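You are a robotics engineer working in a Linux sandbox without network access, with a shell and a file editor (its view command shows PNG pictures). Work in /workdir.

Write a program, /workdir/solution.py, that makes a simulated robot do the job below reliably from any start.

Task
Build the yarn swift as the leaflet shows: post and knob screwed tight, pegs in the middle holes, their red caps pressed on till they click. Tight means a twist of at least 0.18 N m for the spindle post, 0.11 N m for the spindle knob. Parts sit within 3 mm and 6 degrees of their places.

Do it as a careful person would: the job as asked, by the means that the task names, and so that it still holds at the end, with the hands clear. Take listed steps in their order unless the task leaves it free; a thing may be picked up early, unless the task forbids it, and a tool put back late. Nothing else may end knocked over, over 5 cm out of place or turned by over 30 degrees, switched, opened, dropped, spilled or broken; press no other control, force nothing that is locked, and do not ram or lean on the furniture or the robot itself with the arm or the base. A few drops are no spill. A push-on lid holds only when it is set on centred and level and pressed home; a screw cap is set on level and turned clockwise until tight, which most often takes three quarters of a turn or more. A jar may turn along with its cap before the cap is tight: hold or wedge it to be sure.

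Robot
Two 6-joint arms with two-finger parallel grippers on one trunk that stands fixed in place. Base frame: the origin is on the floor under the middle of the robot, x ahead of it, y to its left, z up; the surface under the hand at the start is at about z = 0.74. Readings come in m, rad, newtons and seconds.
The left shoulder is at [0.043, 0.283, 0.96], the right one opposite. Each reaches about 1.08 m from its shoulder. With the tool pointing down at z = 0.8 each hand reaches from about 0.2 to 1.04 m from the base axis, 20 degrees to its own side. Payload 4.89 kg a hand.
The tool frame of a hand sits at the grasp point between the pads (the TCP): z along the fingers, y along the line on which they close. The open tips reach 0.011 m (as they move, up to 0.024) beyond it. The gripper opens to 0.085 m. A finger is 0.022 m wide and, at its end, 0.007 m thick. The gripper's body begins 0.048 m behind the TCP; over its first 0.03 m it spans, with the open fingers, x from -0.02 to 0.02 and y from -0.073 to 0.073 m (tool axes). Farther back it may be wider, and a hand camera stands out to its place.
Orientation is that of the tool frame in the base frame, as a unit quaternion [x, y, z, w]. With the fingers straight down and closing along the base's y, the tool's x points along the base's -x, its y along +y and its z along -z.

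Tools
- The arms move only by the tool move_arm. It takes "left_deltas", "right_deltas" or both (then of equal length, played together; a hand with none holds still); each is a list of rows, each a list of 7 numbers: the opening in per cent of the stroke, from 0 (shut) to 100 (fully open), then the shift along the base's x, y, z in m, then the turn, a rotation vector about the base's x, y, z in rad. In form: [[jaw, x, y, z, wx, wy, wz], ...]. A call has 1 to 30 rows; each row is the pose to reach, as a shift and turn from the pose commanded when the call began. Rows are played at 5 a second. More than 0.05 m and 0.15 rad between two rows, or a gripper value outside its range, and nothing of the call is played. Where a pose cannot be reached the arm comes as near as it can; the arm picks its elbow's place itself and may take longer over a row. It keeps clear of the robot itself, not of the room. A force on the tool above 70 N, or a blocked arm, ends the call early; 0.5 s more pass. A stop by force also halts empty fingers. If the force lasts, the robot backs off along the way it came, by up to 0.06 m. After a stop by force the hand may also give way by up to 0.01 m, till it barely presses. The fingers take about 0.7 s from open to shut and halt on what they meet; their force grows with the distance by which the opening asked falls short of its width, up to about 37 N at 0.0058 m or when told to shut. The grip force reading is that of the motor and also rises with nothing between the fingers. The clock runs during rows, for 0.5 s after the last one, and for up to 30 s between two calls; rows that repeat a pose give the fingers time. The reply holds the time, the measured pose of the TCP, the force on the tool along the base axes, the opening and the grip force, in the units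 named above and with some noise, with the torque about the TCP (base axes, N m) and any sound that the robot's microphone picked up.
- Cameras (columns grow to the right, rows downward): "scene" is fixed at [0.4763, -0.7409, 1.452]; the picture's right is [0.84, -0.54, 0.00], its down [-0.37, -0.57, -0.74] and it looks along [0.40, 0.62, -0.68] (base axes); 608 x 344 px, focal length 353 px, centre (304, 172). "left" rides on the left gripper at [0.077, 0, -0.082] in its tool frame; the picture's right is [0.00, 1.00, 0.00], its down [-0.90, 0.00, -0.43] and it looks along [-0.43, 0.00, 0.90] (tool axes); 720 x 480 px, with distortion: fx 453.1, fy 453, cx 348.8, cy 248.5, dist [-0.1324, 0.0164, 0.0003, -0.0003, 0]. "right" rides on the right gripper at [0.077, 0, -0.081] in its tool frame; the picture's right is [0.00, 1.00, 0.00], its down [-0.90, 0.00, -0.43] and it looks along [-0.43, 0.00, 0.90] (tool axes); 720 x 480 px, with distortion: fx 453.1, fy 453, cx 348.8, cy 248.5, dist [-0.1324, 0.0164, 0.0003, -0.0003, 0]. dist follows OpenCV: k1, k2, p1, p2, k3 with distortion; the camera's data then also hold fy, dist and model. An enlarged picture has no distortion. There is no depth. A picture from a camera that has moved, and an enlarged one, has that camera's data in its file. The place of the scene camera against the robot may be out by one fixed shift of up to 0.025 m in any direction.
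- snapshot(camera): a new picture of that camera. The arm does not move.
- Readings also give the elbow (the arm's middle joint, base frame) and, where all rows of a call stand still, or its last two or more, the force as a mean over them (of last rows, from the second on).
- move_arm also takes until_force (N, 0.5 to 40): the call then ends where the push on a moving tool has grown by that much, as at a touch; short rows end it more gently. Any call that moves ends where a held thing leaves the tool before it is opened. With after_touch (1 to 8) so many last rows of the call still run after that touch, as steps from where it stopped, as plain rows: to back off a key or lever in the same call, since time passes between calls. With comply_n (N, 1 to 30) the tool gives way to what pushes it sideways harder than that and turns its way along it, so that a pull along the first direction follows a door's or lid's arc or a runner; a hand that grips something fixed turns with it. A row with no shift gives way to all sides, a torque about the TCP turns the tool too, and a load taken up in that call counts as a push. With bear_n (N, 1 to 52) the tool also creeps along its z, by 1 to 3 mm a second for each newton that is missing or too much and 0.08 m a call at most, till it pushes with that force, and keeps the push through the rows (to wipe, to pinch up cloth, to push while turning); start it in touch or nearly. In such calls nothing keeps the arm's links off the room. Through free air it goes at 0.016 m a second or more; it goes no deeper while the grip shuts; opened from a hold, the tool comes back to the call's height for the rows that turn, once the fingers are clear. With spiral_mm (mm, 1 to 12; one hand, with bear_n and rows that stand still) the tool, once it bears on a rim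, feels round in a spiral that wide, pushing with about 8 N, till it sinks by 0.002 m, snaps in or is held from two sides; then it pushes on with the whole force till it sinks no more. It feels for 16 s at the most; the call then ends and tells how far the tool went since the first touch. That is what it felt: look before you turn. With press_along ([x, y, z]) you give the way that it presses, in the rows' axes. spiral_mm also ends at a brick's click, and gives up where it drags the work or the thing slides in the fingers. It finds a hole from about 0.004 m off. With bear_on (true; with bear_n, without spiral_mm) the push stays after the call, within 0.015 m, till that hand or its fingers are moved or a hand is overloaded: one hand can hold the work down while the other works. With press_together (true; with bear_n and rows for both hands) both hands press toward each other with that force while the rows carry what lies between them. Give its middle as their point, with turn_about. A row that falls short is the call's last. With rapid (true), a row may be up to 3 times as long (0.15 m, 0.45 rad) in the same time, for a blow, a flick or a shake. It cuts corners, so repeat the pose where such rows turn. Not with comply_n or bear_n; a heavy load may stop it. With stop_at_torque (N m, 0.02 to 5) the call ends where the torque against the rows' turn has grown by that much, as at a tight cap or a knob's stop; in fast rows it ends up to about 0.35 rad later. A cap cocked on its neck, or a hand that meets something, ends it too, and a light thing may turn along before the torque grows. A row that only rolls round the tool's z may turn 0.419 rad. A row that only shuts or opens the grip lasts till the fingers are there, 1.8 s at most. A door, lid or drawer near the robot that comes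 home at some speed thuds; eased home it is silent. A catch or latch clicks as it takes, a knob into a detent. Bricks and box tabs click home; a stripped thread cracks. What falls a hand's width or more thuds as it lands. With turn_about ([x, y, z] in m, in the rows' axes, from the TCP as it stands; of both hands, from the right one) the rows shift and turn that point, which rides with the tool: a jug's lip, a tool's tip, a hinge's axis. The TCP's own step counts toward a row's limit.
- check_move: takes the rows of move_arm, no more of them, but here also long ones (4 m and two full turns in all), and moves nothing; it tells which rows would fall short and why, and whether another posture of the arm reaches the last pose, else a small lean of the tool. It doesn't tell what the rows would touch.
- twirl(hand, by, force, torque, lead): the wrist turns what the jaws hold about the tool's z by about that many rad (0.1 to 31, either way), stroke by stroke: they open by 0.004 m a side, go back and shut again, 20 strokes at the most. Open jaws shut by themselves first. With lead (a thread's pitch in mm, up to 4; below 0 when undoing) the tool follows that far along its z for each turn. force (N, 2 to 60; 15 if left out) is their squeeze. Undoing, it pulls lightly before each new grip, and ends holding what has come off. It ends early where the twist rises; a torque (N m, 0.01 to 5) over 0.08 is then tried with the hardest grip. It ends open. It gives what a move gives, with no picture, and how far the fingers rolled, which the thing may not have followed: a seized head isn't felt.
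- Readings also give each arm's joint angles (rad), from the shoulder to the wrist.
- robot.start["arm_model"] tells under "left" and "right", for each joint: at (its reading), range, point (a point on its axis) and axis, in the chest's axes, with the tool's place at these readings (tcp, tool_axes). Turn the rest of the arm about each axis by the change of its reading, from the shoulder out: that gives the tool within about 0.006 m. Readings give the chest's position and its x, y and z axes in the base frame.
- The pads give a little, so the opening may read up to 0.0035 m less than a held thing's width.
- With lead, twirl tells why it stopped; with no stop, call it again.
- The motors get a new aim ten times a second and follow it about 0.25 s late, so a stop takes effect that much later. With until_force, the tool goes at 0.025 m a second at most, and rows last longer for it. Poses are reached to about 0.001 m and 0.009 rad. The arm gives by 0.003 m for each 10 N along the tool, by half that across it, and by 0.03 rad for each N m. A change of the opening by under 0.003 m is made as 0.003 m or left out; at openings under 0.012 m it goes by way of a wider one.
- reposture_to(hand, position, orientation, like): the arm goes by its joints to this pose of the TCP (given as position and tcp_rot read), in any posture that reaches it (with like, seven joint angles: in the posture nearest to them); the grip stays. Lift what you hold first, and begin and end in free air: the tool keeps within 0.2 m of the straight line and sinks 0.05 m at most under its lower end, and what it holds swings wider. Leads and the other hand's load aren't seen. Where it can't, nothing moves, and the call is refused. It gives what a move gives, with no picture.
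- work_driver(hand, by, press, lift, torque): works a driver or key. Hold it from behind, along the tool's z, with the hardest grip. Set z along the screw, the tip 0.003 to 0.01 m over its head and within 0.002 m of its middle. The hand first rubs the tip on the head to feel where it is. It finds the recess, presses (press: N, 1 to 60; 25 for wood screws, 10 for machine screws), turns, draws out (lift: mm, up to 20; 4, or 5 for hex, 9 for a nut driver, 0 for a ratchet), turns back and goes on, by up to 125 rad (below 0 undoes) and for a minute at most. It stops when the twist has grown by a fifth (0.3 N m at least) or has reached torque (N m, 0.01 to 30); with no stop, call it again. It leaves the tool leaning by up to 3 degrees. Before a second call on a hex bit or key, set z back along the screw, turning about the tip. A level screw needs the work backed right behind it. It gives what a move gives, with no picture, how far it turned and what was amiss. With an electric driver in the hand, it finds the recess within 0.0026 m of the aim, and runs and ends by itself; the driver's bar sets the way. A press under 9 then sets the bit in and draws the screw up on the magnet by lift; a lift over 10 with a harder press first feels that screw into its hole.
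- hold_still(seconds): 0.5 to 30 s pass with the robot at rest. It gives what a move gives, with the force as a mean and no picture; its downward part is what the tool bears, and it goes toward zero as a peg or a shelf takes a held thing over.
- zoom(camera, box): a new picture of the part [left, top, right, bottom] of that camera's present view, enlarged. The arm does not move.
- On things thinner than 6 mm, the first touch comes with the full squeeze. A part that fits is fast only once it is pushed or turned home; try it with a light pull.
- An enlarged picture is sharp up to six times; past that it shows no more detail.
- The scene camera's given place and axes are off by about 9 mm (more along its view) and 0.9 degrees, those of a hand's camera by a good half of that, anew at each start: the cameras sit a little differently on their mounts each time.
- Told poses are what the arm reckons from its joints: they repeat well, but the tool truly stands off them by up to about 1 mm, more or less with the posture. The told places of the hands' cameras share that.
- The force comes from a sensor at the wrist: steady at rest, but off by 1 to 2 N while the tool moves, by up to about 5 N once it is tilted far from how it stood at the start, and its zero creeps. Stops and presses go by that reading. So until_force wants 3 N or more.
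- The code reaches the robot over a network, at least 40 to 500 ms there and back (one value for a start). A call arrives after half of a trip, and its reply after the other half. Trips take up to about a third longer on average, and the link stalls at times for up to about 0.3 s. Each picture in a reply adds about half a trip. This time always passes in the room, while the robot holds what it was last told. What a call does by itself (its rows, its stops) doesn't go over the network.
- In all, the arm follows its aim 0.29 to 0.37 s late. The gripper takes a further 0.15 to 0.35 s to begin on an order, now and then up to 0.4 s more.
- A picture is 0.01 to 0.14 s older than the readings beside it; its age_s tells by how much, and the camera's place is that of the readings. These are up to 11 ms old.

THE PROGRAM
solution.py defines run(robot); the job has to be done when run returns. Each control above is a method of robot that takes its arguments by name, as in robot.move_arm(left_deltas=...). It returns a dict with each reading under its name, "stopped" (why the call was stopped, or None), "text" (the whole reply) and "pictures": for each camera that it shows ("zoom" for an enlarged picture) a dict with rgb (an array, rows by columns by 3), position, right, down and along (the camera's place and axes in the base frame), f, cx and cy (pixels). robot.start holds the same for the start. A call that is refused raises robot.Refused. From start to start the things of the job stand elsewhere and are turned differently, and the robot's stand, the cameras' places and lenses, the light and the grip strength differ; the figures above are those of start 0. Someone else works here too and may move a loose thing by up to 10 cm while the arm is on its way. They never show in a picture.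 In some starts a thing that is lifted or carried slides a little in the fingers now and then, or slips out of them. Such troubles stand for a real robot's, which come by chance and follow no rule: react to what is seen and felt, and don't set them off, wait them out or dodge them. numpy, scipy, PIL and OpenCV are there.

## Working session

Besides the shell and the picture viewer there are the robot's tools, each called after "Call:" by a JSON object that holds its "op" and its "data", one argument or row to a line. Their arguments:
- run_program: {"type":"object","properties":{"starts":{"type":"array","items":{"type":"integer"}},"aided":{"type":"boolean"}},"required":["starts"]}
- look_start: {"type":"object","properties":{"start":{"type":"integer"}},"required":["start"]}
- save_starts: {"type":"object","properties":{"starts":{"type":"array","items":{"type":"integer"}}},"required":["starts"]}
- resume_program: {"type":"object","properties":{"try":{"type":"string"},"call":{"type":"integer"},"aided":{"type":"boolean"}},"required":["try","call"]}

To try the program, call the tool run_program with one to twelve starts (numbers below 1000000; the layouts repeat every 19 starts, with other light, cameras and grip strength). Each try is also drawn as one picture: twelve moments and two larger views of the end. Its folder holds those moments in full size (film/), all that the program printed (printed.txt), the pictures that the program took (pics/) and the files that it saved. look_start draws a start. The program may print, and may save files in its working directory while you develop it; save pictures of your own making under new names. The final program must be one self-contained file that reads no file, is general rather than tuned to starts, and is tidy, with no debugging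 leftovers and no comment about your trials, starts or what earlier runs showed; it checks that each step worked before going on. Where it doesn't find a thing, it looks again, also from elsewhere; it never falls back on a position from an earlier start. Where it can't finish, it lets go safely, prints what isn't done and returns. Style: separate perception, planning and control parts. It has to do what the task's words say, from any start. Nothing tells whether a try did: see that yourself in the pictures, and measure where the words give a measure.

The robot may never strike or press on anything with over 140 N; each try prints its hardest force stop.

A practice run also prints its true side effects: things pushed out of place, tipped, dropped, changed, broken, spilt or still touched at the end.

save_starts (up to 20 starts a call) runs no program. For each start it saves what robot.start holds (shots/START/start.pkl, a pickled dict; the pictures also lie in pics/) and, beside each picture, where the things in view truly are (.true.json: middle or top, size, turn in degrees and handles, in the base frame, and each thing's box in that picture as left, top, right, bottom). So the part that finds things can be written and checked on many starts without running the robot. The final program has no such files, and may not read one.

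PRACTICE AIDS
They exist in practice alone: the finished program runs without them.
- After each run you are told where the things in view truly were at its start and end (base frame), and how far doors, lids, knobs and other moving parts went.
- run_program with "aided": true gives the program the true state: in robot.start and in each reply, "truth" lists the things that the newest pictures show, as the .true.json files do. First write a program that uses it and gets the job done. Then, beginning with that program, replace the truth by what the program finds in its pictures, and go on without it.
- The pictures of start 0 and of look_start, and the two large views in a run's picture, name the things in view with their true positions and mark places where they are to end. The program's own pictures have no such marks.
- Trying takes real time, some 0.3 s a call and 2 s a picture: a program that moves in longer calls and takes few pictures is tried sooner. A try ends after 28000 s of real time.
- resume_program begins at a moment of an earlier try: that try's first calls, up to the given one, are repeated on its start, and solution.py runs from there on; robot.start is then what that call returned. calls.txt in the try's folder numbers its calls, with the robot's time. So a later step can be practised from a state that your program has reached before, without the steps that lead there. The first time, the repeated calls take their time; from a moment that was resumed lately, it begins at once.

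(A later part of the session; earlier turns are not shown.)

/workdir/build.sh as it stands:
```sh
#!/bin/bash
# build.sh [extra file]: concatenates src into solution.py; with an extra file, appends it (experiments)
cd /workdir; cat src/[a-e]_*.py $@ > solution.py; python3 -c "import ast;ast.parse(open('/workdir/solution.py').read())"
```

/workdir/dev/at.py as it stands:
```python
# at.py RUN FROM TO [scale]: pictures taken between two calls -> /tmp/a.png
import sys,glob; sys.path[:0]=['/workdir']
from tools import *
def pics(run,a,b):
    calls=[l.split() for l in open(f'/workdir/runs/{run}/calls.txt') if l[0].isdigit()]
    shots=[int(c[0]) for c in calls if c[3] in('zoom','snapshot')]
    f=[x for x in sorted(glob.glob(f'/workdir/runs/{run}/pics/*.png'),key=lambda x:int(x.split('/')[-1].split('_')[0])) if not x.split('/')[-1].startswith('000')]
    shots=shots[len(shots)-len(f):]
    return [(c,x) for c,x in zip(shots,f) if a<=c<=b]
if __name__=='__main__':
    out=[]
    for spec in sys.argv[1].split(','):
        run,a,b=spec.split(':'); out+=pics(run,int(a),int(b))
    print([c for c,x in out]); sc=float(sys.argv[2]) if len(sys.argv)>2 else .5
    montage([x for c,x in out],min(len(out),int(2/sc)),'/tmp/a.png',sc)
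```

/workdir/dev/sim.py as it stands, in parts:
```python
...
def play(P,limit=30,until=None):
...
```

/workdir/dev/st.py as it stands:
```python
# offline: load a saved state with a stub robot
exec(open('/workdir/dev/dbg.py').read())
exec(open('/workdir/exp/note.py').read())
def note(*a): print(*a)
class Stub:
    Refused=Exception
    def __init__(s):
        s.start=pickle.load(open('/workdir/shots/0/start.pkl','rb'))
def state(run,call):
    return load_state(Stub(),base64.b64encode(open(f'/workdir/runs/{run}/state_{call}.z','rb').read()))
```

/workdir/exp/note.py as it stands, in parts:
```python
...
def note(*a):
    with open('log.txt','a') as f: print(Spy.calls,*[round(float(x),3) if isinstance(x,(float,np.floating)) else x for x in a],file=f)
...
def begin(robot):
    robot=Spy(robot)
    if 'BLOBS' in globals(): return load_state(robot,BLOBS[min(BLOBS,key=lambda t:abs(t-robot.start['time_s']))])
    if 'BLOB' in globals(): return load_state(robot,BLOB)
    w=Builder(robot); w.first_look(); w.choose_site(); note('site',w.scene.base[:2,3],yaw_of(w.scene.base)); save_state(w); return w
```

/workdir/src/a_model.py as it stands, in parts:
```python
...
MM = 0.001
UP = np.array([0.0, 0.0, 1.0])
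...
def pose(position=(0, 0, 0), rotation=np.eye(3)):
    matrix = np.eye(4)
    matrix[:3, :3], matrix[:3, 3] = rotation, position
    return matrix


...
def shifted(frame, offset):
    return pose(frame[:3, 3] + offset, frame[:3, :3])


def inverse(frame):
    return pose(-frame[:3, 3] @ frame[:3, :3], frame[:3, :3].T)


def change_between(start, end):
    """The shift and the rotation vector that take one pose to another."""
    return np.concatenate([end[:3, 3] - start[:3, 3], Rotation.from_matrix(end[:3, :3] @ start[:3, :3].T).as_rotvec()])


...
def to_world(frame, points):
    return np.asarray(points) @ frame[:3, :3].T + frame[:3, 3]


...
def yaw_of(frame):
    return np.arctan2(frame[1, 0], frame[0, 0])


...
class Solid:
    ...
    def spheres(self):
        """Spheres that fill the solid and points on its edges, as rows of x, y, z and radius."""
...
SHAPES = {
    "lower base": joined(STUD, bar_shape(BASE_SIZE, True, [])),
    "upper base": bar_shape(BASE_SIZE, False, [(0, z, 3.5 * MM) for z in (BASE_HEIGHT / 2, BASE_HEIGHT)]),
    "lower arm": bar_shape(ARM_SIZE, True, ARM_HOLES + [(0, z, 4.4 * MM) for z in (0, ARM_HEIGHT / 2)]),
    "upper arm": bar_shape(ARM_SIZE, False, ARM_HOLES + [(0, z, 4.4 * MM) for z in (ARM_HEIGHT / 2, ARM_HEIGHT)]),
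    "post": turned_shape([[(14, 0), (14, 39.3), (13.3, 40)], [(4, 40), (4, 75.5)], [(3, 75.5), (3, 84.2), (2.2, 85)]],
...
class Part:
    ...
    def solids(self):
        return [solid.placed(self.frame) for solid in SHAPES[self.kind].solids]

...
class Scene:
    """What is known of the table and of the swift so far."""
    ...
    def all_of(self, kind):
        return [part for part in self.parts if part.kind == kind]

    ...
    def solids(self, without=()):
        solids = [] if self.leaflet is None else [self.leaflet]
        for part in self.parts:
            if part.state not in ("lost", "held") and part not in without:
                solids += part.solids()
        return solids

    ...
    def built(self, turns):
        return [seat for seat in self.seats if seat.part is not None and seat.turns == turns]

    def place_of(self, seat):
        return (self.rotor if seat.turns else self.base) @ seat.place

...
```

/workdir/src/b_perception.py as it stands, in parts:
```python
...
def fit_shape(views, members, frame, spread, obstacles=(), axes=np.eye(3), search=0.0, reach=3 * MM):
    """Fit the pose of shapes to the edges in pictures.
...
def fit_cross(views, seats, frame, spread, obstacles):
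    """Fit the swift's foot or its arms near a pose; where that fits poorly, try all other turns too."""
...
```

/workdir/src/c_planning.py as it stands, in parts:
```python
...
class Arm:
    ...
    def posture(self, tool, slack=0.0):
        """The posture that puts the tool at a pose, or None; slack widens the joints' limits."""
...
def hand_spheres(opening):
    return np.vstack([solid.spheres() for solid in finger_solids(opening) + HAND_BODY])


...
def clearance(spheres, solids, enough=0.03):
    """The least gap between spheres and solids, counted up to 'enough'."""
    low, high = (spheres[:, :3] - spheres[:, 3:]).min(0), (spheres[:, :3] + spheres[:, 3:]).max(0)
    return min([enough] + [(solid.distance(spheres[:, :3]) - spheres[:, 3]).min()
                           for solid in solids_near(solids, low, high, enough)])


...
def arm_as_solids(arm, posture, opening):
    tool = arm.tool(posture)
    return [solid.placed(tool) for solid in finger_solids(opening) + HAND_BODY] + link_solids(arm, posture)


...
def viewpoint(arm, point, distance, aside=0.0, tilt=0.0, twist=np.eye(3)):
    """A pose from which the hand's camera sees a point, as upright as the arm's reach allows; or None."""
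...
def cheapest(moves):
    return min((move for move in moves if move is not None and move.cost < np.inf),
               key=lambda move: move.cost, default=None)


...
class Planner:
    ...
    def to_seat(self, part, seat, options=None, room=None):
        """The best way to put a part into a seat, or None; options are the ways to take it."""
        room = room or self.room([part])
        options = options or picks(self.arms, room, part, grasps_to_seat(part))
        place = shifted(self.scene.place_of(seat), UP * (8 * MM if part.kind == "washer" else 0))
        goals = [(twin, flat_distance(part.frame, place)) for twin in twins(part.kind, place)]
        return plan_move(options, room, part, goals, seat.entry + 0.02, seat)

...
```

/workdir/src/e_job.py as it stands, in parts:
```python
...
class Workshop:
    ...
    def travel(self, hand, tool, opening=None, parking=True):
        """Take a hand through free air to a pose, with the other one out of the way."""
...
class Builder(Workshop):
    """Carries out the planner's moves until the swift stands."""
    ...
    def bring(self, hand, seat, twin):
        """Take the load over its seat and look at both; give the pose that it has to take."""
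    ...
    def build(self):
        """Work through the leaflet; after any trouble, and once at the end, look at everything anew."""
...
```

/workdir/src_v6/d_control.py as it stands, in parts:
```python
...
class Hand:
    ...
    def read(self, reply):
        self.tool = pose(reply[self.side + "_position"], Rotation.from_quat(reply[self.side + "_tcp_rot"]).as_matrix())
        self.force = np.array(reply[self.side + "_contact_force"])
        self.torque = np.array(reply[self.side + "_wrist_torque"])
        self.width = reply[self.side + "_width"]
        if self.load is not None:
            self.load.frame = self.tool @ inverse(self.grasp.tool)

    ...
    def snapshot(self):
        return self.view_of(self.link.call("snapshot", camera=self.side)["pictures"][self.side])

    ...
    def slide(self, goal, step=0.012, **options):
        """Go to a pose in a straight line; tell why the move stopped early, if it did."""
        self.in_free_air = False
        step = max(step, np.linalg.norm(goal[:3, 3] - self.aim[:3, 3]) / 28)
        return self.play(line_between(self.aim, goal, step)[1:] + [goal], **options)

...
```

```bash
cd /workdir && sed -n 250,620p src/c_planning.py
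```

```text
         "knob": (0.030, 0.016, 0.008), "peg": (0.015, 0.048, 0.036), "cap": (0.024, 0.010, 0.001)}
TILTS = (0.0, 0.15, -0.15, 0.3, -0.3)
WIDE_TILTS = TILTS + (0.45, -0.45, 0.6, -0.6, 0.72)
RIGHTING_TILTS = (-0.8, -0.55, -0.3, 0.0, 0.3, 0.6, 0.7, 0.8, 0.9, 1.0)
LEANS = (0.0, 0.1, -0.1, 0.2, -0.2)
BAR_OFFSETS = (0.038, -0.038, 0.055, -0.055)
RELEASE_PLAY = 9 * MM


def pinch(point, yaw, tilt, width, lowest, off_middle=6 * MM):
    """The tool pose whose pads close on a point while their corners stay above a height."""
    rotation = tool_rotation(yaw, tilt)
    toward_corner = np.clip(0.012 * tilt, -off_middle, off_middle)
    spare = point[2] - lowest - (FINGER_HALF_WIDTH - abs(toward_corner)) * abs(np.sin(tilt))
    depth = min(spare / np.cos(tilt), 0.014)
    return pose(point - rotation @ (toward_corner, 0, finger_reach(width) - depth), rotation)


def poke(point, rotation):
    """The tool pose whose shut finger tips rest on a point, near their lowest edge."""
    toward_corner = np.clip(-0.03 * rotation[2, 0], -6 * MM, 6 * MM)
    return pose(point - rotation @ (toward_corner, 0, finger_reach(0.0)), rotation)


def fits_hand(kind, grasp):
    solids = [solid.placed(inverse(grasp.tool)) for solid in SHAPES[kind].solids]
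    return clearance(hand_spheres(round(grasp.width + RELEASE_PLAY, 3)), solids) > 3 * MM


def twins(kind, frame):
    """Poses in which a part looks the same as in the given one."""
    count = 2 if kind in BARS else 24
    return [frame @ upright(0, 0, 0, yaw) for yaw in np.arange(count) * 2 * np.pi / count]


@functools.lru_cache(maxsize=None)
def upright_grasps(kind, tilts, offsets=(0.0,), leans=(0.0,), floor=-1.0):
    """Ways to take a part that stands as it should, with the finger tips above a floor.

    An offset puts a bar's middle toward the camera; a lean tips the bar over one of its long edges.
    """
    width, height, lowest = GRIPS[kind]
    grasps = []
    for tilt, offset, lean, play in itertools.product(tilts, offsets, leans, (0.016, RELEASE_PLAY)):
        cost = 2 * abs(tilt) + 12 * abs(offset) + 8 * abs(lean) + 0.4 * (offset < 0) + 0.3 * (play < 0.012)
        tool = pinch(np.array([offset, 0, height + 0.013 * abs(lean)]), 0, tilt, width,
                     max(lowest, floor) + 0.013 * abs(lean))
        edge = pose((0, -np.sign(lean) * width / 2, 0))
        tip = edge @ pose(rotation=turn((1, 0, 0), lean)) @ inverse(edge)
        if fits_hand(kind, Grasp(tool, width, width + play, cost)):
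            grasps += [Grasp(twin @ tool, width, width + play, cost, twin @ tip @ inverse(twin))
                       for twin in twins(kind, np.eye(4))]
    return grasps


def overturned_grasps(part):
    """Ways to take a bar over whichever face is uppermost, with the fingers slanting along it."""
    quarters = round(np.arctan2(part.frame[2, 1], part.frame[2, 2]) / (np.pi / 2))
    width, height = BARS[part.kind][1:3][::-1 if quarters % 2 else 1]
    level = pose(body_middle(part.kind), turn((1, 0, 0), -quarters * np.pi / 2))
    grasps = []
    for tilt, offset, depth in itertools.product((0.6, -0.6, 0.3, -0.3), BAR_OFFSETS, (0.016, 0.011, 0.008)):
        tool = pinch(np.array([offset, 0, (height - depth) / 2]), 0, tilt, width, height / 2 - depth)
        cost = 12 * abs(offset) - abs(tilt) - 100 * depth + 2.2
        grasps += [Grasp(twin @ tool, width, width + 0.012, cost) for twin in twins(part.kind, level)]
    return [grasp for grasp in grasps if fits_hand(part.kind, grasp)]


def toppled_grasps(part):
    """Ways to take a part that does not stand, such that the wrist can turn it further up."""
    if part.kind in BARS:
        return overturned_grasps(part)
    width, height, _ = GRIPS[part.kind]
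    heights = {"post": (0.024,), "peg": (height, 0.068, 0.008)}.get(part.kind, (height,))
    askew = {"cap": (0, 0.5, -0.5, 1.0, -1.0), "knob": (0, 0.45, -0.45)}.get(part.kind, (0,))
    toward_foot = np.arctan2(-part.frame[1, 2], -part.frame[0, 2])
    yaws = toward_foot + (np.arange(6) * np.pi / 6 if part.frame[2, 2] < -0.98 else np.array(askew))
    squat = part.kind not in ("post", "peg")
    lowest, off_middle, drop = (MM, 0.0, 4 * MM) if squat else (2 * MM, 6 * MM, 0.0)
    grasps = []
    for z, yaw, tilt, flip, play in itertools.product(heights, yaws, RIGHTING_TILTS, (1, -1), (0.02, RELEASE_PLAY)):
        point = to_world(part.frame, UP * z)
        point[2] = max(point[2], TABLE_Z + 0.013 * squat)
        tool = inverse(part.frame) @ pinch(point, yaw + np.pi * (flip < 0), flip * tilt, width, TABLE_Z + lowest, off_middle)
        cost = 0.5 * (play < 0.012) + 2 * abs(tool[2, 1]) + 40 * abs(z - heights[0])
        grasps.append(Grasp(tool, width, width + play, cost, drop=drop))
    return [grasp for grasp in grasps if fits_hand(part.kind, grasp)]


def from_above(grasps):
    """Those grasps in which the hand can stand the part upright."""
    return [grasp for grasp in grasps if grasp.tool[2, 2] < -0.55 and abs(grasp.tool[2, 1]) < 0.05]


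def stands(part):
    return part.frame[2, 2] > 0.95


def table_floor(part):
    """The table's height under an upright part, with a little to spare."""
    return round(max(TABLE_Z - part.frame[2, 3] + 0.8 * MM, -5 * MM), 4)


def grasps_to_seat(part):
    """Grasps that are exact enough to put a part into the swift with."""
    if not stands(part):
        return from_above(toppled_grasps(part)) if part.kind == "peg" else []
    if part.kind == "lower base":
        return grasps_to_table(part)
    if part.kind in BARS:
        return upright_grasps(part.kind, TILTS, BAR_OFFSETS)
    return upright_grasps(part.kind, TILTS[:1] if part.kind in TWISTS else TILTS, floor=table_floor(part))


def grasps_to_table(part):
    """Grasps that are good for carrying a part; a bar gives too little hold in the middle of an open notch."""
    if not stands(part):
        return toppled_grasps(part)
    if part.kind in BARS:
        shoulder = BARS[part.kind][3] / 2
        middle = (shoulder, -shoulder) if part.kind.startswith("lower") else (0.0,)
        return upright_grasps(part.kind, WIDE_TILTS, middle + BAR_OFFSETS, LEANS)
    return upright_grasps(part.kind, WIDE_TILTS, floor=table_floor(part))


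def grasps_to_tow(part):
    """Grasps by which a part of the swift pulls all of it along; the post is taken by the tip of its spindle."""
    if part.kind != "post":
        return upright_grasps(part.kind, TILTS, BAR_OFFSETS if part.kind in BARS else (0.0,))
    return [Grasp(twin @ pinch(UP * 0.082, 0, tilt, 6 * MM, 0.077), 6 * MM, 0.022, 2 * abs(tilt))
            for tilt in TILTS for twin in twins(part.kind, np.eye(4))]


def pushes(part, direction):
    """Poses of the shut fingers just behind a part, from which they push it along a heading."""
    point = np.append(to_world(part.frame, body_middle(part.kind))[:2], TABLE_Z + 0.01)
    spheres, grasps = hand_spheres(0.0), []
    for yaw, tilt, aside in itertools.product((np.pi, np.pi / 2, -np.pi / 2), (0.0, 0.3, -0.3, 0.6, -0.6), (0, 1, -1)):
        tool = pinch(point + 7 * MM * aside * heading(direction + np.pi / 2), direction + yaw, tilt, 0.0, TABLE_Z + 2 * MM)
        while clearance(moved_spheres(spheres, tool), part.solids()) < 4 * MM:
            tool = shifted(tool, -3 * MM * heading(direction))
        grasps.append(Grasp(inverse(part.frame) @ tool, 0.0, 0.0, 2 * abs(tilt) + abs(aside) + 0.3 * (yaw != np.pi)))
    return grasps


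def grasps_to_drag(part):
    end = BARS[part.kind][0] / 2 - 0.015
    return upright_grasps(part.kind, (0.0, 0.3, -0.3, 0.6, -0.6), tuple(end * np.array([0.5, 0.75, 1, -0.5, -0.75, -1])),
                          LEANS + (0.3, -0.3))


# --------------------------------------------------------------------------------------
# Picking and placing
# --------------------------------------------------------------------------------------

HOVER = 0.055
LEAST_GAP = 2.5 * MM


def posture_cost(arm, tool):
    """How awkward a pose is for an arm; infinite where it is out of reach."""
    posture = arm.posture(tool)
    if posture is None:
        return np.inf
    _, _, elbow, _, lean, roll = np.abs(posture)
    return 0.15 * roll + 0.3 * lean + 1.5 * max(0, 0.75 - elbow) + max(0, roll - 2.6)


def hover_over(arm, tool, height):
    """The pose from which the tool comes down, drawn in a little where the reach asks for that."""
    hover = shifted(tool, UP * height)
    for _ in range(3):
        if arm.posture(hover) is None:
            hover = shifted(hover, -4 * MM * heading(arm.bearing(tool[:3, 3])))
    return hover


def drawn_back(tool):
    return shifted(tool, -0.05 * tool[:3, 2])


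def viewpoint(arm, point, distance, aside=0.0, tilt=0.0, twist=np.eye(3)):
    """A pose from which the hand's camera sees a point, as upright as the arm's reach allows; or None."""
    for slant in np.arange(0, 0.8, 0.1):
        rotation = tool_rotation(arm.bearing(point), slant + tilt) @ twist
        tool = pose(point - rotation @ (0.02, aside, distance), rotation)
        if posture_cost(arm, tool) < 0.6:
            return tool
    return None


def seat_viewpoint(arm, room, over, mouth, kind, grasp):
    """A pose beside the one over a seat, from which the camera sees the seat's mouth past the fingers and their load."""
    held = [solid.placed(inverse(grasp.tool)) for solid in SHAPES[kind].solids] + finger_solids(grasp.width)
    carried = np.vstack([hand_spheres(round(grasp.width, 3)), placed_spheres(kind, inverse(grasp.tool))])
    marks = mouth + np.array(list(itertools.product((-4 * MM, 4 * MM), repeat=3)))
    asides = [(0, y, 0) for y in (0.06, -0.06, 0.09, -0.09, 0.04, -0.04)] if kind in BARS else [(-0.03, 0, 0), (-0.015, 0, 0)]
    looks = [shifted(over, over[:3, :3] @ aside * (1, 1, 0)) for aside in asides]
    free = [look for look in looks if room.gap_along(arm, [look, over], carried) > 5 * MM]
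    return max(free, key=lambda look: share_in_sight(look, marks, [solid.placed(look) for solid in held], 2 * MM), default=over)


def line_between(start, end, step, angle=0.08):
    """Poses on the straight way from one to another, with both ends."""
    change = change_between(start, end)
    count = int(max(np.linalg.norm(change[:3]) / step, np.linalg.norm(change[3:]) / angle)) + 1
    return [changed(start, change * share) for share in np.linspace(0, 1, count + 1)]


def path_cost(arm, room, tools, opening):
    gap = room.gap_along(arm, tools, hand_spheres(round(opening, 3)))
    return 60 * max(0.0, 0.015 - gap) if gap > LEAST_GAP else np.inf


def descent_cost(arm, room, tool, opening, height, load=np.empty((0, 4))):
    """The cost of coming down to a pose and of leaving it; load gives spheres in the tool frame."""
    hover = hover_over(arm, tool, height)
    cost = path_cost(arm, room, line_between(tool, hover, 0.02), opening)
    carried = np.vstack([hand_spheres(round(opening, 3)), load])
    return cost if cost < np.inf and room.open_above(arm, hover, carried) else np.inf


def picks(arms, room, part, grasps, lifted=True, in_sight=0.55):
    """The ways to take a part that are in reach, in sight and free, as cost, arm and grasp, the easiest first."""
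    points = placed_spheres(part.kind, part.frame)[:, :3]
    tools = [(grasp, grasp.at(part.frame)) for grasp in grasps]
    options = [(posture_cost(arm, tool) + grasp.cost + room.penalty(tool), arm, grasp, tool)
               for arm in arms for grasp, tool in tools]
    for cost, arm, grasp, tool in sorted(options, key=lambda option: option[0]):
        if cost == np.inf:
            return
        if share_in_sight(hover_over(arm, tool, HOVER), points, room.solids) < in_sight:
            continue
        load = placed_spheres(part.kind, inverse(grasp.tool)) if lifted else np.empty((0, 4))
        cost += descent_cost(arm, room, tool, grasp.opening, HOVER, load)
        if cost < np.inf:
            yield cost, arm, grasp


def best_goal(arm, room, grasp, goals, rise):
    """The cost and pose of the best of the goals for a part in this grasp; goals come with costs of their own."""
    options = [(posture_cost(arm, goal @ grasp.tool) + cost, goal) for goal, cost in goals]
    best = (np.inf, None)
    for cost, goal in sorted(options, key=lambda option: option[0])[:16]:
        if cost >= best[0] - 0.1:
            break
        tool = shifted(goal @ grasp.tool, UP * grasp.drop)
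        cost += descent_cost(arm, room, tool, grasp.width + RELEASE_PLAY, rise)
        best = min(best, (cost, goal), key=lambda option: option[0])
    return best


@dataclass
class Move:
    """One part goes to a goal: into a seat, or without one to another place on the table."""
    part: Part
    arm: Arm
    grasp: Grasp
    goal: np.ndarray
    cost: float
    seat: Seat = None
    drag: list = None       # the part's poses on its way, where it is not lifted
    partner: "Move" = None      # what the other hand does: press at the same time, or take the part over


def cheapest(moves):
    return min((move for move in moves if move is not None and move.cost < np.inf),
               key=lambda move: move.cost, default=None)


def plan_move(options, room, part, goals, rise, seat=None):
    """The best move that joins one of the ways to take a part with one of the goals, or None."""
    best, since = None, 0
    for cost, arm, grasp in options:
        if best is None or cost < best.cost - 0.2:
            placing, goal = best_goal(arm, room, grasp, goals, rise)
            best = cheapest([best, Move(part, arm, grasp, goal, cost + placing, seat)])
        since += best is not None
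        if since > 40:
            break
    return best


# --------------------------------------------------------------------------------------
# Choosing the next move
# --------------------------------------------------------------------------------------

WALLS = [box((0.2, -1.0, 0.5), (1.6, -0.82, 2.0)), box((1.38, -1.0, 0.5), (1.6, 1.0, 2.0))]


def stretch(arm, point, reach=0.86):
    """How far a point lies beyond the arm's easy reach with the fingers down."""
    return max(0.0, np.linalg.norm(point[:2] - arm.shoulder[:2]) - reach)


def seat_spheres(seats, site):
    return np.vstack([placed_spheres(seat.kind, site @ seat.place) for seat in seats])


@dataclass
class Planner:
    """Decides from the scene what to move next, with which arm and to where."""

    scene: Scene
    arms: list
    failed: list = field(default_factory=list)      # the tool's poses in grasps that have led to trouble
    spared: list = field(default_factory=list)      # solids in which nothing may be put down

    def room(self, without=(), more=()):
        return Room(self.scene.solids(without) + WALLS + list(more), self.scene.table_edge, self.failed)

    def seat_for(self, part):
        return next(seat for seat in self.scene.seats if seat.kind == part.kind and seat.part is None)

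    def built_before(self, seat, rotor):
        """The solids of all that has yet to be built before a seat has its turn, for a pose of the swift's arms."""
        earlier = self.scene.seats[:self.scene.seats.index(seat)]
        return [solid for other in earlier if other.part is None
                for solid in Part(other.kind, (rotor if other.turns else self.scene.base) @ other.place).solids()]

    def supposing(self, offset=np.zeros(3), angle=0.0):
        """A planner for a copy of the scene in which the swift is shifted and its arms are turned."""
        scene = copy.deepcopy(self.scene)
        scene.move_swift(shifted(scene.base, offset), shifted(scene.rotor @ upright(0, 0, 0, angle), offset))
        return replace(self, scene=scene)

    def site_cost(self, site, overhang=-0.01):
        """How hard it is for the hands to reach a swift at a pose; its foot may pass the table's edge by an overhang."""
        if seat_spheres(self.scene.seats[:2], site)[:, 0].min() < self.scene.table_edge - overhang:
            return np.inf
        peg_arm = min(self.arms, key=lambda arm: np.linalg.norm(arm.shoulder - self.scene.one("rack").frame[:3, 3]))
        holes = sorted(to_world(site, HOLE_PLACES), key=lambda hole: -hole[1])
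        return 12 * (sum(stretch(arm, site[:3, 3]) for arm in self.arms) + max(stretch(peg_arm, hole) for hole in holes)
                     + max(stretch(arm, hole, 0.84) for arm, hole in zip(np.repeat(self.arms, 2), holes)))

    def choose_site(self):
        """The pose of the swift: in easy reach, clear of what is fixed, with few parts in the way."""
        scene = self.scene
        bars = [seat for seat in scene.seats if seat.kind in BARS]
        movable = [part for part in scene.in_state("loose") if part.kind not in ("washer", "peg")]
        fixed = scene.solids(movable)
        best = (np.inf, None)
        for x, y, yaw in itertools.product(np.arange(0.11, 0.2, 0.015) + scene.table_edge, np.arange(-0.12, 0.11, 0.02),
                                           np.radians([30, 45, 60, 120, 135, 150])):
            site = upright(x, y, yaw=yaw)
            cost = self.site_cost(site)
            if cost < best[0]:
                cost += 40 * (0.07 - clearance(seat_spheres(bars, site), fixed, 0.07))
                cost += 0.25 * sum(clearance(seat_spheres(bars[:2], site), part.solids()) < 0.025
                                   for part in movable if part.kind != "lower base")
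                best = min(best, (cost, site), key=lambda option: option[0])
        return best[1]

    def to_seat(self, part, seat, options=None, room=None):
        """The best way to put a part into a seat, or None; options are the ways to take it."""
        room = room or self.room([part])
        options = options or picks(self.arms, room, part, grasps_to_seat(part))
        place = shifted(self.scene.place_of(seat), UP * (8 * MM if part.kind == "washer" else 0))
        goals = [(twin, flat_distance(part.frame, place)) for twin in twins(part.kind, place)]
        return plan_move(options, room, part, goals, seat.entry + 0.02, seat)

    def handy_at(self, part, frame):
        """Tell whether a part could go from this pose into its seat when its turn comes."""
        seat, there = self.seat_for(part), Part(part.kind, frame)
        room = self.room([part], self.built_before(seat, self.scene.rotor))
        if stands(there) or part.kind == "peg":
            options = itertools.islice(picks(self.arms, room, there, grasps_to_seat(there)), 40)
            return any(self.to_seat(there, seat, [option], room) for option in options)
        options = itertools.islice(picks(self.arms, room, there, from_above(toppled_grasps(there))), 10)
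        goals = [(twin, 0.0) for twin in twins(part.kind, upright(*frame[:2, 3]))]
        return any(plan_move([option], room, there, goals, HOVER) for option in options)
```

```bash
cd /workdir && sed -n 620,950p src/c_planning.py
```

```text
        return any(plan_move([option], room, there, goals, HOVER) for option in options)

    def keep_off(self, part):
        """What a part that is put by has to keep away from: the other things and the swift's ground."""
        bar = box((-ARM_LENGTH / 2, -BASE_WIDTH / 2, 0), (ARM_LENGTH / 2, BASE_WIDTH / 2, 0.1))
        ground = [bar.placed(site @ upright(0, 0, 0, yaw))
                  for site in (self.scene.base, self.scene.site) for yaw in (0, np.pi / 2)]
        return self.scene.solids([part]) + ground + self.spared

    def free_spots(self, part, poses_at, options):
        """Poses to put a part by in, with their costs, the best first; poses_at gives those for an x and y."""
        solids, edge, arms = self.keep_off(part), self.scene.table_edge, {arm for _, arm, _ in options}
        spots = []
        for x, y in itertools.product(np.arange(edge + 0.04, 0.96, 0.03), np.arange(-0.66, 0.7, 0.03)):
            reach = min(stretch(arm, np.array([x, y])) for arm in arms)
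            for frame in poses_at(x, y) if reach < 0.02 else []:
                spheres = placed_spheres(part.kind, frame)
                margin = spheres[:, 0].min() - edge
                gap = clearance(spheres, solids, 0.06) if margin > 0.015 else 0
                if gap > 0.02:
                    distance = np.linalg.norm((x, y) - part.frame[:2, 3])
                    spots.append((frame, 2 * distance + 30 * reach + 25 * (0.06 - gap) + 8 * max(0, 0.07 - margin)))
        return sorted(spots, key=lambda spot: spot[1])

    def to_spot(self, part, options, spots):
        """The best way to lift a part to one of some spots from which it can be taken further, or None."""
        handy = (spot for spot in spots[:150] if self.handy_at(part, spot[0]))
        while some := list(itertools.islice(handy, 6)):
            goals = [(twin, cost) for frame, cost in some for twin in twins(part.kind, frame)]
            if move := plan_move(options, self.room([part]), part, goals, HOVER):
                return move
        return None

    def put_by(self, part, options=None):
        """The best way to lift a part to a handier place, or None; one that cannot be stood up is laid on its side."""
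        def standing(x, y):
            return [upright(x, y, yaw=yaw) for yaw in (np.arange(6) * np.pi / 6 if part.kind in BARS else [0.0])]

        def on_its_side(x, y):
            return [resting(part.kind, x, y, yaw, np.pi / 2) for yaw in np.arange(8) * np.pi / 4]

        def ways(grasps):
            return options or list(itertools.islice(picks(self.arms, self.room([part]), part, grasps), 60))

        move, grasps = None, grasps_to_table(part)
        if righting := ways(from_above(grasps)):
            holes = [(hole, 0.0) for hole in self.scene.stores("peg")]
            move = self.to_spot(part, righting, holes if part.kind == "peg" else self.free_spots(part, standing, righting))
        if move is None and not stands(part) and part.kind not in BARS and (turning := ways(grasps)):
            move = self.to_spot(part, turning, self.free_spots(part, on_its_side, turning))
        return move

    def put_back(self, arm, part, grasp):
        """A way to get a held part out of the hand: to where it came from, or to some free place; or None."""
        options, goals = [(0.0, arm, grasp)], [(twin, 0.0) for twin in twins(part.kind, part.origin)]
        return plan_move(options, self.room(), part, goals, HOVER) or self.put_by(part, options)

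    def drag(self, part):
        """The shortest way to pull a bar over the table to a handier place, or None."""
        room, solids = self.room([part]), self.keep_off(part)
        options = list(itertools.islice(picks(self.arms, room, part, grasps_to_drag(part), lifted=False), 12))
        least = min(0.008, clearance(placed_spheres(part.kind, part.frame), room.solids) - MM)
        shifts = itertools.product((0.04, 0.07, 0.11, 0.16, 0.22), (0, 0.25, -0.25, 0.5, -0.5), np.arange(12) * np.pi / 6)
        for length, yaw, direction in sorted(shifts, key=lambda shift: shift[0] + 0.15 * abs(shift[1])) if options else []:
            goal = shifted(part.frame @ upright(0, 0, 0, yaw), length * heading(direction))
            way, spheres = line_between(part.frame, goal, 0.015, 0.06), placed_spheres(part.kind, goal)
            if (spheres[:, 0].min() < self.scene.table_edge - 0.02 or clearance(spheres, solids) < 0.025
                    or any(clearance(placed_spheres(part.kind, frame), room.solids) < least for frame in way)
                    or not self.handy_at(part, goal)):
                continue
            for cost, arm, grasp in options:
                if free_way(arm, room, grasp, way):
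                    return Move(part, arm, grasp, goal, cost, drag=way)
        return None

    def nudge(self, part):
        """The shortest way to push a part with shut fingers to where there is room to take it, or None."""
        room, spheres = self.room([part]), placed_spheres(part.kind, part.frame)
        axis = long_axis(part.kind, part.frame)
        directions = np.arctan2(axis[1], axis[0]) + np.pi / 8 * np.array([0, 8, *range(1, 8), *range(9, 16)])
        for length, direction in itertools.product((0.04, 0.07, 0.11), directions):
            offset = length * heading(direction)
            if (any(runs_into(spheres, offset, [solid], 2 * MM) for solid in room.solids)
                    or (spheres[:, 0] + offset[0]).min() < self.scene.table_edge + 0.03):
                continue
            way = line_between(part.frame, shifted(part.frame, (length + 0.012) * heading(direction)), 0.015)
            options = itertools.islice(picks(self.arms, room, part, pushes(part, direction), lifted=False), 8)
            cost, arm, grasp = next((option for option in options if free_way(option[1], room, option[2], way)), [None] * 3)
            if grasp is not None and self.would_free(part, push=offset):
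                return Move(part, arm, grasp, way[-1], cost, drag=way)
        return None

    def ways_to_take_over(self, part, giver, grasp):
        """Poses in which one hand can hold a bar up for the other, each with the other's arm and grasp."""
        taker = next(arm for arm in self.arms if arm is not giver)
        held_up = [pose((x, 0, 1.1), turn(UP, yaw) @ turn((0, 1, 0), pitch)) for x in (0.55, 0.65)
                   for yaw in np.arange(12) * np.pi / 6 for pitch in (1.2, -1.2, np.pi / 2, -np.pi / 2, 1.95, -1.95)]
        options = [(posture_cost(giver, frame @ grasp.tool), frame) for frame in held_up]
        options = [(cost + posture_cost(taker, frame @ second.tool) + second.cost, frame, second)
                   for cost, frame in options if cost < 1.2
                   for second in upright_grasps(part.kind, (0.6, -0.6), BAR_OFFSETS)[::-1] if second.opening > second.width + 0.012]
        for cost, frame, second in sorted((option for option in options if option[0] < np.inf), key=lambda option: option[0]):
            giving, taking = frame @ grasp.tool, frame @ second.tool
            room, bar = self.room([part]), placed_spheres(part.kind, frame)
            if clearance(bar, room.solids) < 0.02 or path_cost(giver, room, [giving, drawn_back(giving)], grasp.opening) > 0:
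                continue
            bodies = [arm_as_solids(giver, giver.posture(tool), grasp.opening) for tool in (giving, drawn_back(giving))]
            if (path_cost(taker, self.room([part], sum(bodies, [])), [taking, drawn_back(taking)], second.opening) == 0
                    and clearance(bar, link_solids(giver, giver.posture(giving)) + link_solids(taker, taker.posture(taking))) > 0.015):
                yield frame, taker, second

    def hand_over(self, part):
        """The way to turn an overturned bar up by passing it from hand to hand, or None."""
        tried = []
        for cost, arm, grasp in itertools.islice(picks(self.arms, self.room([part]), part, toppled_grasps(part)), 30):
            for frame, taker, second in itertools.islice(self.ways_to_take_over(part, arm, grasp), 2):
                if (taker, second) not in tried and (partner := self.put_by(part, [(0.0, taker, second)])):
                    return Move(part, arm, grasp, frame, cost, partner=partner)
                tried.append((taker, second))
        return None

    def shift(self, part):
        if part.kind not in BARS:
            return self.put_by(part)
        if part.frame[2, 2] < 0.7:
            return self.hand_over(part)
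        return self.put_by(part) or (self.drag(part) if stands(part) else None)

    def arms_at(self, rotor):
        """The solids of all that turns on the spindle, for a pose of the swift's arms."""
        return [solid for seat in self.scene.built(True) for solid in Part(seat.kind, rotor @ seat.place).solids()]

    def spin(self, angle):
        """A way to nudge the swift's arms round with open fingers astride one of them, or None."""
        seats = self.scene.built(True)
        parts = [seat.part for seat in seats]
        rotors = turns_of(self.scene.rotor, 0, angle)
        around = self.scene.solids(self.scene.in_state("built"))
        if any(clearance(seat_spheres(seats, rotor), around) < 5 * MM for rotor in rotors[1:]):
            return None
        after = self.room(parts, self.arms_at(rotors[-1]))
        for radius, seat in itertools.product((0.185, 0.075), seats[:2]):
            grasps = upright_grasps(seat.kind, TILTS, (radius, -radius))
            for cost, arm, grasp in picks(self.arms, self.room([seat.part]), seat.part, grasps, lifted=False):
                beyond = angle + np.sign(angle) * (grasp.opening - grasp.width) / 2 / (radius + FINGER_HALF_WIDTH)
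                way = [rotor @ seat.place for rotor in turns_of(self.scene.rotor, 0, beyond) + rotors[-1:]]
                tools = drag_tools(grasp, way)
                if (path_cost(arm, self.room(parts), tools, grasp.opening)
                        + descent_cost(arm, after, tools[-1], grasp.opening, HOVER) < np.inf):
                    return Move(seat.part, arm, grasp, way[-1], cost, seat, way)
        return None

    def align_arms(self, allowed):
        """The move that turns the swift's arms back over its foot, or None."""
        askew = wrap(yaw_of(self.scene.rotor) - yaw_of(self.scene.base), np.pi)
        return self.spin(np.clip(-askew, -0.8, 0.8)) if abs(askew) > allowed else None

    def swift_spheres(self):
        return np.vstack([placed_spheres(part.kind, part.frame) for part in self.scene.in_state("built")])

    def in_the_way(self, offset):
        """The things that the swift would meet on a shift over the table."""
        spheres = self.swift_spheres()
        return [part for part in self.scene.in_state("loose") + self.scene.in_state("fixed")
                if runs_into(spheres, offset, part.solids(), 8 * MM)]

    def tow(self, offset):
        """The next move for shifting the whole swift, or None: of a thing in its way, or of the swift itself.

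        It is pulled by the uppermost part that is fast on its axis.
        """
        built, met = self.scene.in_state("built"), self.in_the_way(offset)
        if (any(part.state == "fixed" for part in met)
                or runs_into(self.swift_spheres(), offset, self.room(self.scene.parts).solids, 0.02)):
            return None
        if met:
            spared = [solid.placed(pose(offset)) for part in built for solid in part.solids()]
            moves = [replace(self, spared=spared).shift(part) for part in met]
            return moves[0] if all(moves) else None
        seat = [seat for seat in self.scene.built(False) if seat.fast and seat.kind not in ("washer", "spacer")][-1]
        way = line_between(seat.part.frame, shifted(seat.part.frame, offset), 0.015)
        options = picks(self.arms, self.room([seat.part]), seat.part, grasps_to_tow(seat.part), lifted=False, in_sight=0)
        for cost, arm, grasp in itertools.islice(options, 20):
            if free_way(arm, self.room(built), grasp, way):
                return Move(seat.part, arm, grasp, way[-1], cost, seat, way)
        return None

    def offsets_aside(self, lengths):
        """Shifts of the swift; those that are short, meet nothing and keep it in reach come first."""
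        offsets = [length * heading(i * np.pi / 8) for length in lengths for i in range(16) if self.scene.built(False)]
        costs = [self.site_cost(shifted(self.scene.base, offset), 0.03) + 10 * np.linalg.norm(offset)
                 + len(self.in_the_way(offset)) for offset in offsets]
        return [offsets[i] for i in np.argsort(costs) if costs[i] < np.inf]

    def way_home(self):
        """A move toward getting a swift that stands aside back to its site, or None."""
        offset = (self.scene.site - self.scene.base)[:3, 3]
        if np.linalg.norm(offset) < 0.03 or not self.scene.built(False):
            return None
        home = self.supposing(offset)
        for part, same in zip(self.scene.parts, home.scene.parts):
            if part.state == "loose" and home.covered(same) and not self.covered(part):
                return self.shift(part)
        return self.tow(offset)

    def covered(self, part, rotor=None):
        """Tell whether the swift would keep the hands from a part when its turn comes, with its arms at a pose."""
        rotor = self.scene.rotor if rotor is None else rotor
        coming = self.built_before(self.seat_for(part), rotor)
        room = self.room([part] + [seat.part for seat in self.scene.built(True)], coming + self.arms_at(rotor))
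        return not any(picks(self.arms, room, part, grasps_to_table(part)))

    def would_free(self, part, push=np.zeros(3), **change):
        """Tell whether a part could be taken after a push, a shift of the swift or a turn of its arms."""
        then = self.supposing(**change)
        same = then.scene.parts[self.scene.parts.index(part)]
        same.frame = shifted(same.frame, push)
        return bool(then.to_seat(same, then.seat_for(same)) or then.shift(same))

    def ways_to_free(self, part):
        """Moves that make a part handier, the simplest first; None stands for one that cannot be made."""
        yield self.shift(part)
        angles = (0.0, 0.4, -0.75, -0.4, 0.75) if self.scene.built(True) else ()
        for angle in sorted(angles, key=abs)[1:]:
            if self.would_free(part, angle=angle):
                yield self.spin(angle)
        spheres = placed_spheres(part.kind, part.frame)
        gaps = [(clearance(spheres, other.solids(), 0.1), other) for other in self.scene.in_state("loose")
                if other is not part and other.kind != "washer" and not (other.kind == "peg" and stands(other))]
        near = [pair for pair in sorted(gaps, key=lambda pair: pair[0]) if pair[0] < 0.1]
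        for gap, other in near:
            yield replace(self, spared=[solid.grown(gap) for solid in part.solids()]).shift(other)
        if self.scene.built(False) and clearance(self.swift_spheres(), part.solids(), 0.1) < 0.1:
            for offset in self.offsets_aside((0.045, 0.07, 0.10)):
                if part not in self.in_the_way(offset) and any(self.would_free(part, offset=offset, angle=angle)
                                                               for angle in angles[::2] or [0.0]):
                    yield self.tow(offset)
        yield self.nudge(part)
        yield from (self.nudge(other) for gap, other in near if gap < 0.02)

    def free_up(self, part):
        if move := next(filter(None, self.ways_to_free(part)), None):
            return move
        raise Trouble(f"there is no way to take the {part.kind}")

    def uncover(self, kind):
        """The move that pulls the swift aside from whatever leans on it or lies under it."""
        at_home = flat_distance(self.scene.base, self.scene.site) < 0.03
        for offset in self.offsets_aside((0.07, 0.10)) if at_home else ():
            if move := self.tow(offset):
                return move
        raise Trouble(f"a {kind} is missing")

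    def clear_ground(self, seat):
        """A move that has to come before a seat is filled, or None.

        The foot needs its ground, the arms must not cover what is still needed, and they have to
        stand over the foot so that it bears the push on the caps.
        """
        scene = self.scene
        loose = [part for part in scene.in_state("loose") if part.kind != seat.kind or part.kind not in BARS]
        if seat in scene.seats[:2]:
            foot = seat_spheres([other for other in scene.seats[:2] if other.part is None], scene.base)
            for part in loose:
                if clearance(foot, part.solids()) < 0.02:
                    return self.free_up(part)
        askew = wrap(yaw_of(scene.rotor) - yaw_of(scene.base), np.pi)
        if seat.kind == "lower arm" or abs(askew) > 0.2:
            for part in loose:
                if part.kind not in BARS and self.covered(part, scene.base) and (move := self.shift(part)):
                    return move
        if seat.kind not in ("peg", "cap"):
            return None
        return self.align_arms(0.2 if any(other.kind == "peg" for other in scene.built(True)) else 0.045)

    def ways_to(self, seat, arms, obstacles=()):
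        """Moves that bring a hand to the part that sits in a seat, the easiest first."""
        room = self.room([seat.part], obstacles)
        for cost, arm, grasp in picks(arms, room, seat.part, grasps_to_seat(seat.part), lifted=False):
            yield Move(seat.part, arm, grasp, seat.part.frame, cost, seat)

    def pressing(self, seat):
        """The move that presses a cap and the opposite one with both hands, which keeps the arms level; or None."""
        opposite = max(self.scene.steps[-1], key=lambda other: flat_distance(other.place, seat.place))
        left, right = sorted((seat, opposite), key=lambda one: -one.part.frame[1, 3])
        for move in itertools.islice(self.ways_to(left, self.arms[:1]), 20):
            tool = move.grasp.at(left.part.frame)
            taken = [solid.grown(0.025) for stop in (tool, hover_over(move.arm, tool, HOVER))
                     for solid in arm_as_solids(move.arm, move.arm.posture(stop), move.grasp.opening)]
            if partner := next(self.ways_to(right, self.arms[1:], taken), None):
                return replace(move, partner=partner)
        return None

    def fastening(self, seat):
        """The move that screws down or presses home what already sits in a seat."""
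        move = (self.pressing(seat) or self.way_home()) if seat.kind == "cap" else None
        if move := move or next(self.ways_to(seat, self.arms), None) or self.way_home():
            return move
        raise Trouble(f"there is no way to get at the {seat.kind}")

    def next_move(self):
        """The move that takes the job on, or None when it is done."""
        unfinished = self.scene.open_seats()
        if not unfinished:
            return self.align_arms(0.075)
        seats = [seat for seat in unfinished if seat.part is None]
        if not seats:
            return self.fastening(min(unfinished, key=lambda seat: seat.presses))
        parts = [part for part in self.scene.all_of(seats[0].kind) if part.state == "loose"]
        if not parts:
            return self.uncover(seats[0].kind)
        return (self.clear_ground(seats[0]) or cheapest(self.to_seat(part, seat) for part in parts for seat in seats)
                or self.way_home() or self.free_up(parts[0]))


def free_way(arm, room, grasp, way):
    """Tell whether a hand can take a part along a way over the table and leave it at the end."""
    tools = drag_tools(grasp, way)
    return (path_cost(arm, room, tools, grasp.width)
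            + descent_cost(arm, room, tools[-1], min(grasp.opening, grasp.width + RELEASE_PLAY), HOVER) < np.inf)


def turns_of(frame, start, end):
    """A frame turned about its own z from one angle to another, in small steps."""
    return [frame @ upright(0, 0, 0, yaw) for yaw in np.linspace(start, end, int(abs(end - start) / 0.04) + 2)]


def drag_tools(grasp, way):
    """The tool's poses that take a bar along a way over the table; a lean is given up bit by bit."""
    tip = change_between(np.eye(4), grasp.tip)
    return [frame @ changed(np.eye(4), tip * share) @ grasp.tool for frame, share in zip(way, np.linspace(1, 0, len(way)))]
```

```bash
cd /workdir && cat > exp/x50.py <<'E'
# experiment: what the arms do while a peg goes in
import random
_open=Scene.open_seats
def open_seats(self):
    s=_open(self)
    if s and s[0].kind=='peg':
        order=sorted(self.steps[-2],key=lambda x:self.place_of(x)[1,3]); order=[order[1],order[3],order[2],order[0]]
        return [x for x in order if x in s][:1]
    return s
Scene.open_seats=open_seats
class Done(Exception): pass
class Watch:
    def __init__(s,w,seat):
        s.w,s.seat=w,seat; s.L,s.R=w.hands['left'],w.hands['right']
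        w.travel(s.L,viewpoint(s.L.arm,w.scene.base[:3,3]+UP*0.09,0.36,tilt=1.05),parking=False); s.zero=np.zeros(4); s.zero=s.one()
    def one(s):
        c=s.w.scene; v=s.L.snapshot(); seats=c.built(True)[:2]; P=pose((0,0,0.075)); mem=[(SHAPES[x.kind],inverse(P)@x.place) for x in seats]
        ob=arm_as_solids(s.R.arm,s.R.posture,.02)+[x for q in c.built(True)[2:] for x in q.part.solids()]
        rotor=c.rotor; f=fit_shape([v],mem,rotor@P,(1*MM,1*MM,.3*MM,.05,.05,.05),ob,reach=7*MM)
        if f.support<.6:
            rotor=fit_cross([v],seats,c.rotor,(MM,MM,0,0,0,.1),ob).frame; f=fit_shape([v],mem,rotor@P,(1*MM,1*MM,.3*MM,.05,.05,.05),ob,reach=7*MM)
        place=(rotor@s.seat.place)[:3,3]; rad=(place-rotor[:3,3])*(1,1,0); rad/=np.linalg.norm(rad); ch=change_between(rotor@P,f.frame)
        d=to_world(f.frame@inverse(rotor@P),place)-place; s.sup=f.support
        return np.array([d[2]*1000,ch[3:]@rad*140,(to_world(f.frame@inverse(rotor@P),place)-s.__dict__.setdefault('p0',place))@rad*1000,np.degrees(yaw_of(f.frame))*2.44])-s.zero
    def many(s,n):
        r=np.array([s.one() for _ in range(n)]); return r,' '.join('[%.1f %.1f %.1f %.1f]'%tuple(x) for x in r)+' s%.2f'%s.sup
_insert=Builder.insert
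def insert(self,hand,move):
    seat=move.seat; c=self.scene; n=sum(x.kind=='peg' for x in c.built(True))
    if seat.kind!='peg' or hand.side!='right' or n in(1,2) or (n==0 and getattr(self,'stepped',0)): return _insert(self,hand,move)
    self.stepped=1; rnd=random.Random(int(hand.mount[0]*1e7)); twin=pose(rotation=(inverse(c.place_of(seat))@move.goal)[:3,:3])
    self.bring(hand,seat,twin); W=Watch(self,seat); self.park=lambda h:None
    def dev(goal,rad):
        d=(hand.load.frame-goal)[:3,3]*1000; return 'r%5.2f t%5.2f h%5.1f'%(d@rad,d@np.cross(UP,rad),d[2])
    try:
        trials=[(-.9,0),(-.45,0),(0,0),(.45,0),(.9,0),(0,.8)] if n==0 else [(e,0) for e in (.45,0,-.45)]*8
        if n==0: rnd.shuffle(trials)
        else: trials=trials[rnd.randrange(3):]
        for er,et in trials:
            goal=self.bring(hand,seat,twin); rad=(goal-c.base)[:3,3]*(1,1,0); rad/=np.linalg.norm(rad)
            g=shifted(goal,(er*rad+et*np.cross(UP,rad))*MM)@hand.grasp.tool
            hand.slide(shifted(g,UP*21*MM)); note('X trial',n,er,et,dev(goal,rad),W.many(1)[1])
            if n==0:
                for h in (16.5,15,13.5,12,10,7,4,1):
                    hand.slide(shifted(g,UP*h*MM),2*MM); note('X  step',dev(goal,rad),W.many(1)[1],hand.force)
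            else:
                st=hand.slide(shifted(g,UP*.7*MM),2*MM,until_force=4); r,t=W.many(2); note('X  in',dev(goal,rad),t,hand.force,'STOP' if st else '')
                if abs(r[0]-r[1]).max()>.6 or abs(r[:,1]).max()>2 or W.sup<.6:
                    note('X  MOVING',W.many(4)[1]); hand.play([hand.aim]*10); r,t=W.many(3); note('X  waited',t)
                    if np.ptp(r,axis=0).max()>.6:
                        hand.slide(shifted(g,-UP*14*MM),2*MM,until_force=5); note('X  pressed',dev(goal,rad),W.many(3)[1],hand.force)
                        hand.slide(shifted(g,UP*.7*MM),.8*MM); note('X  eased',W.many(3)[1])
            hand.slide(shifted(g,UP*21*MM),2*MM); r,t=W.many(2 if n else 1); note('X  out',t)
            if n and np.ptp(r,axis=0).max()>.6: note('X  MOVING OUT',W.many(4)[1]); hand.play([hand.aim]*10); note('X  waited',W.many(3)[1])
            hand.slide(shifted(g,UP*36*MM))
            if 'thud' in self.link.sounds: note('X THUD'); raise Done
    finally: del self.park
    if n: raise Done
    return _insert(self,hand,move)
Builder.insert=insert
MOST_TROUBLES=6
def run(robot):
    try:
        w=begin(robot)
        try: w.build()
        except Trouble as e: note('GAVE UP',e)
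    except Done: note('DONE')
    except Exception: note('CRASH',traceback.format_exc()); print(traceback.format_exc()[-600:])
E
./build.sh exp/note.py exp/x50.py
cat > /tmp/t.py <<'E'
import sys; sys.path[:0]=['/workdir','/workdir/dev']
exec(open('/workdir/dev/sv.py').read())
for run,call in (('049_start1',468),('049_start2',385),('049_start3',454),('049_start4',561),('049_start5',441),('049_start6',520),('049_start15',501)):
    w=state(run,call); c=w.scene; L,R=w.hands['left'],w.hands['right']
    t=viewpoint(L.arm,c.base[:3,3]+UP*0.09,0.36,tilt=1.05); sol=arm_as_solids(L.arm,L.arm.posture(t),.085)
    order=sorted(c.steps[-2],key=lambda x:c.place_of(x)[1,3]); out=[]
    for s in order[:2]:
        m=cheapest(w.planner.to_seat(p,s) for p in c.all_of('peg'))
        tool=m.goal@m.grasp.tool; out.append((m.arm.side,round(clearance(R.arm.spheres(R.arm.posture(tool),hand_spheres(.02)),sol,.3),3)))
    print(run,t[:3,3],clearance(L.arm.spheres(L.arm.posture(t),hand_spheres(.085)),c.solids(),.2),out)
E
python3 /tmp/t.py
```

```text
049_start1 [0.47 0.05 1.03] 0.2 [('right', np.float64(0.211)), ('right', np.float64(0.2))]
049_start2 [0.47 0.06 1.03] 0.2 [('right', np.float64(0.211)), ('right', np.float64(0.199))]
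049_start3 [0.42 0.07 1.03] 0.2 [('right', np.float64(0.217)), ('right', np.float64(0.227))]
049_start4 [0.46 0.   1.03] 0.2 [('right', np.float64(0.207)), ('right', np.float64(0.205))]
049_start5 [0.42 0.08 1.03] 0.2 [('right', np.float64(0.224)), ('right', np.float64(0.218))]
049_start6 [0.47 0.03 1.03] 0.2 [('right', np.float64(0.217)), ('right', np.float64(0.196))]
049_start15 [0.47 0.03 1.03] 0.2 [('right', np.float64(0.208)), ('right', np.float64(0.201))]
```

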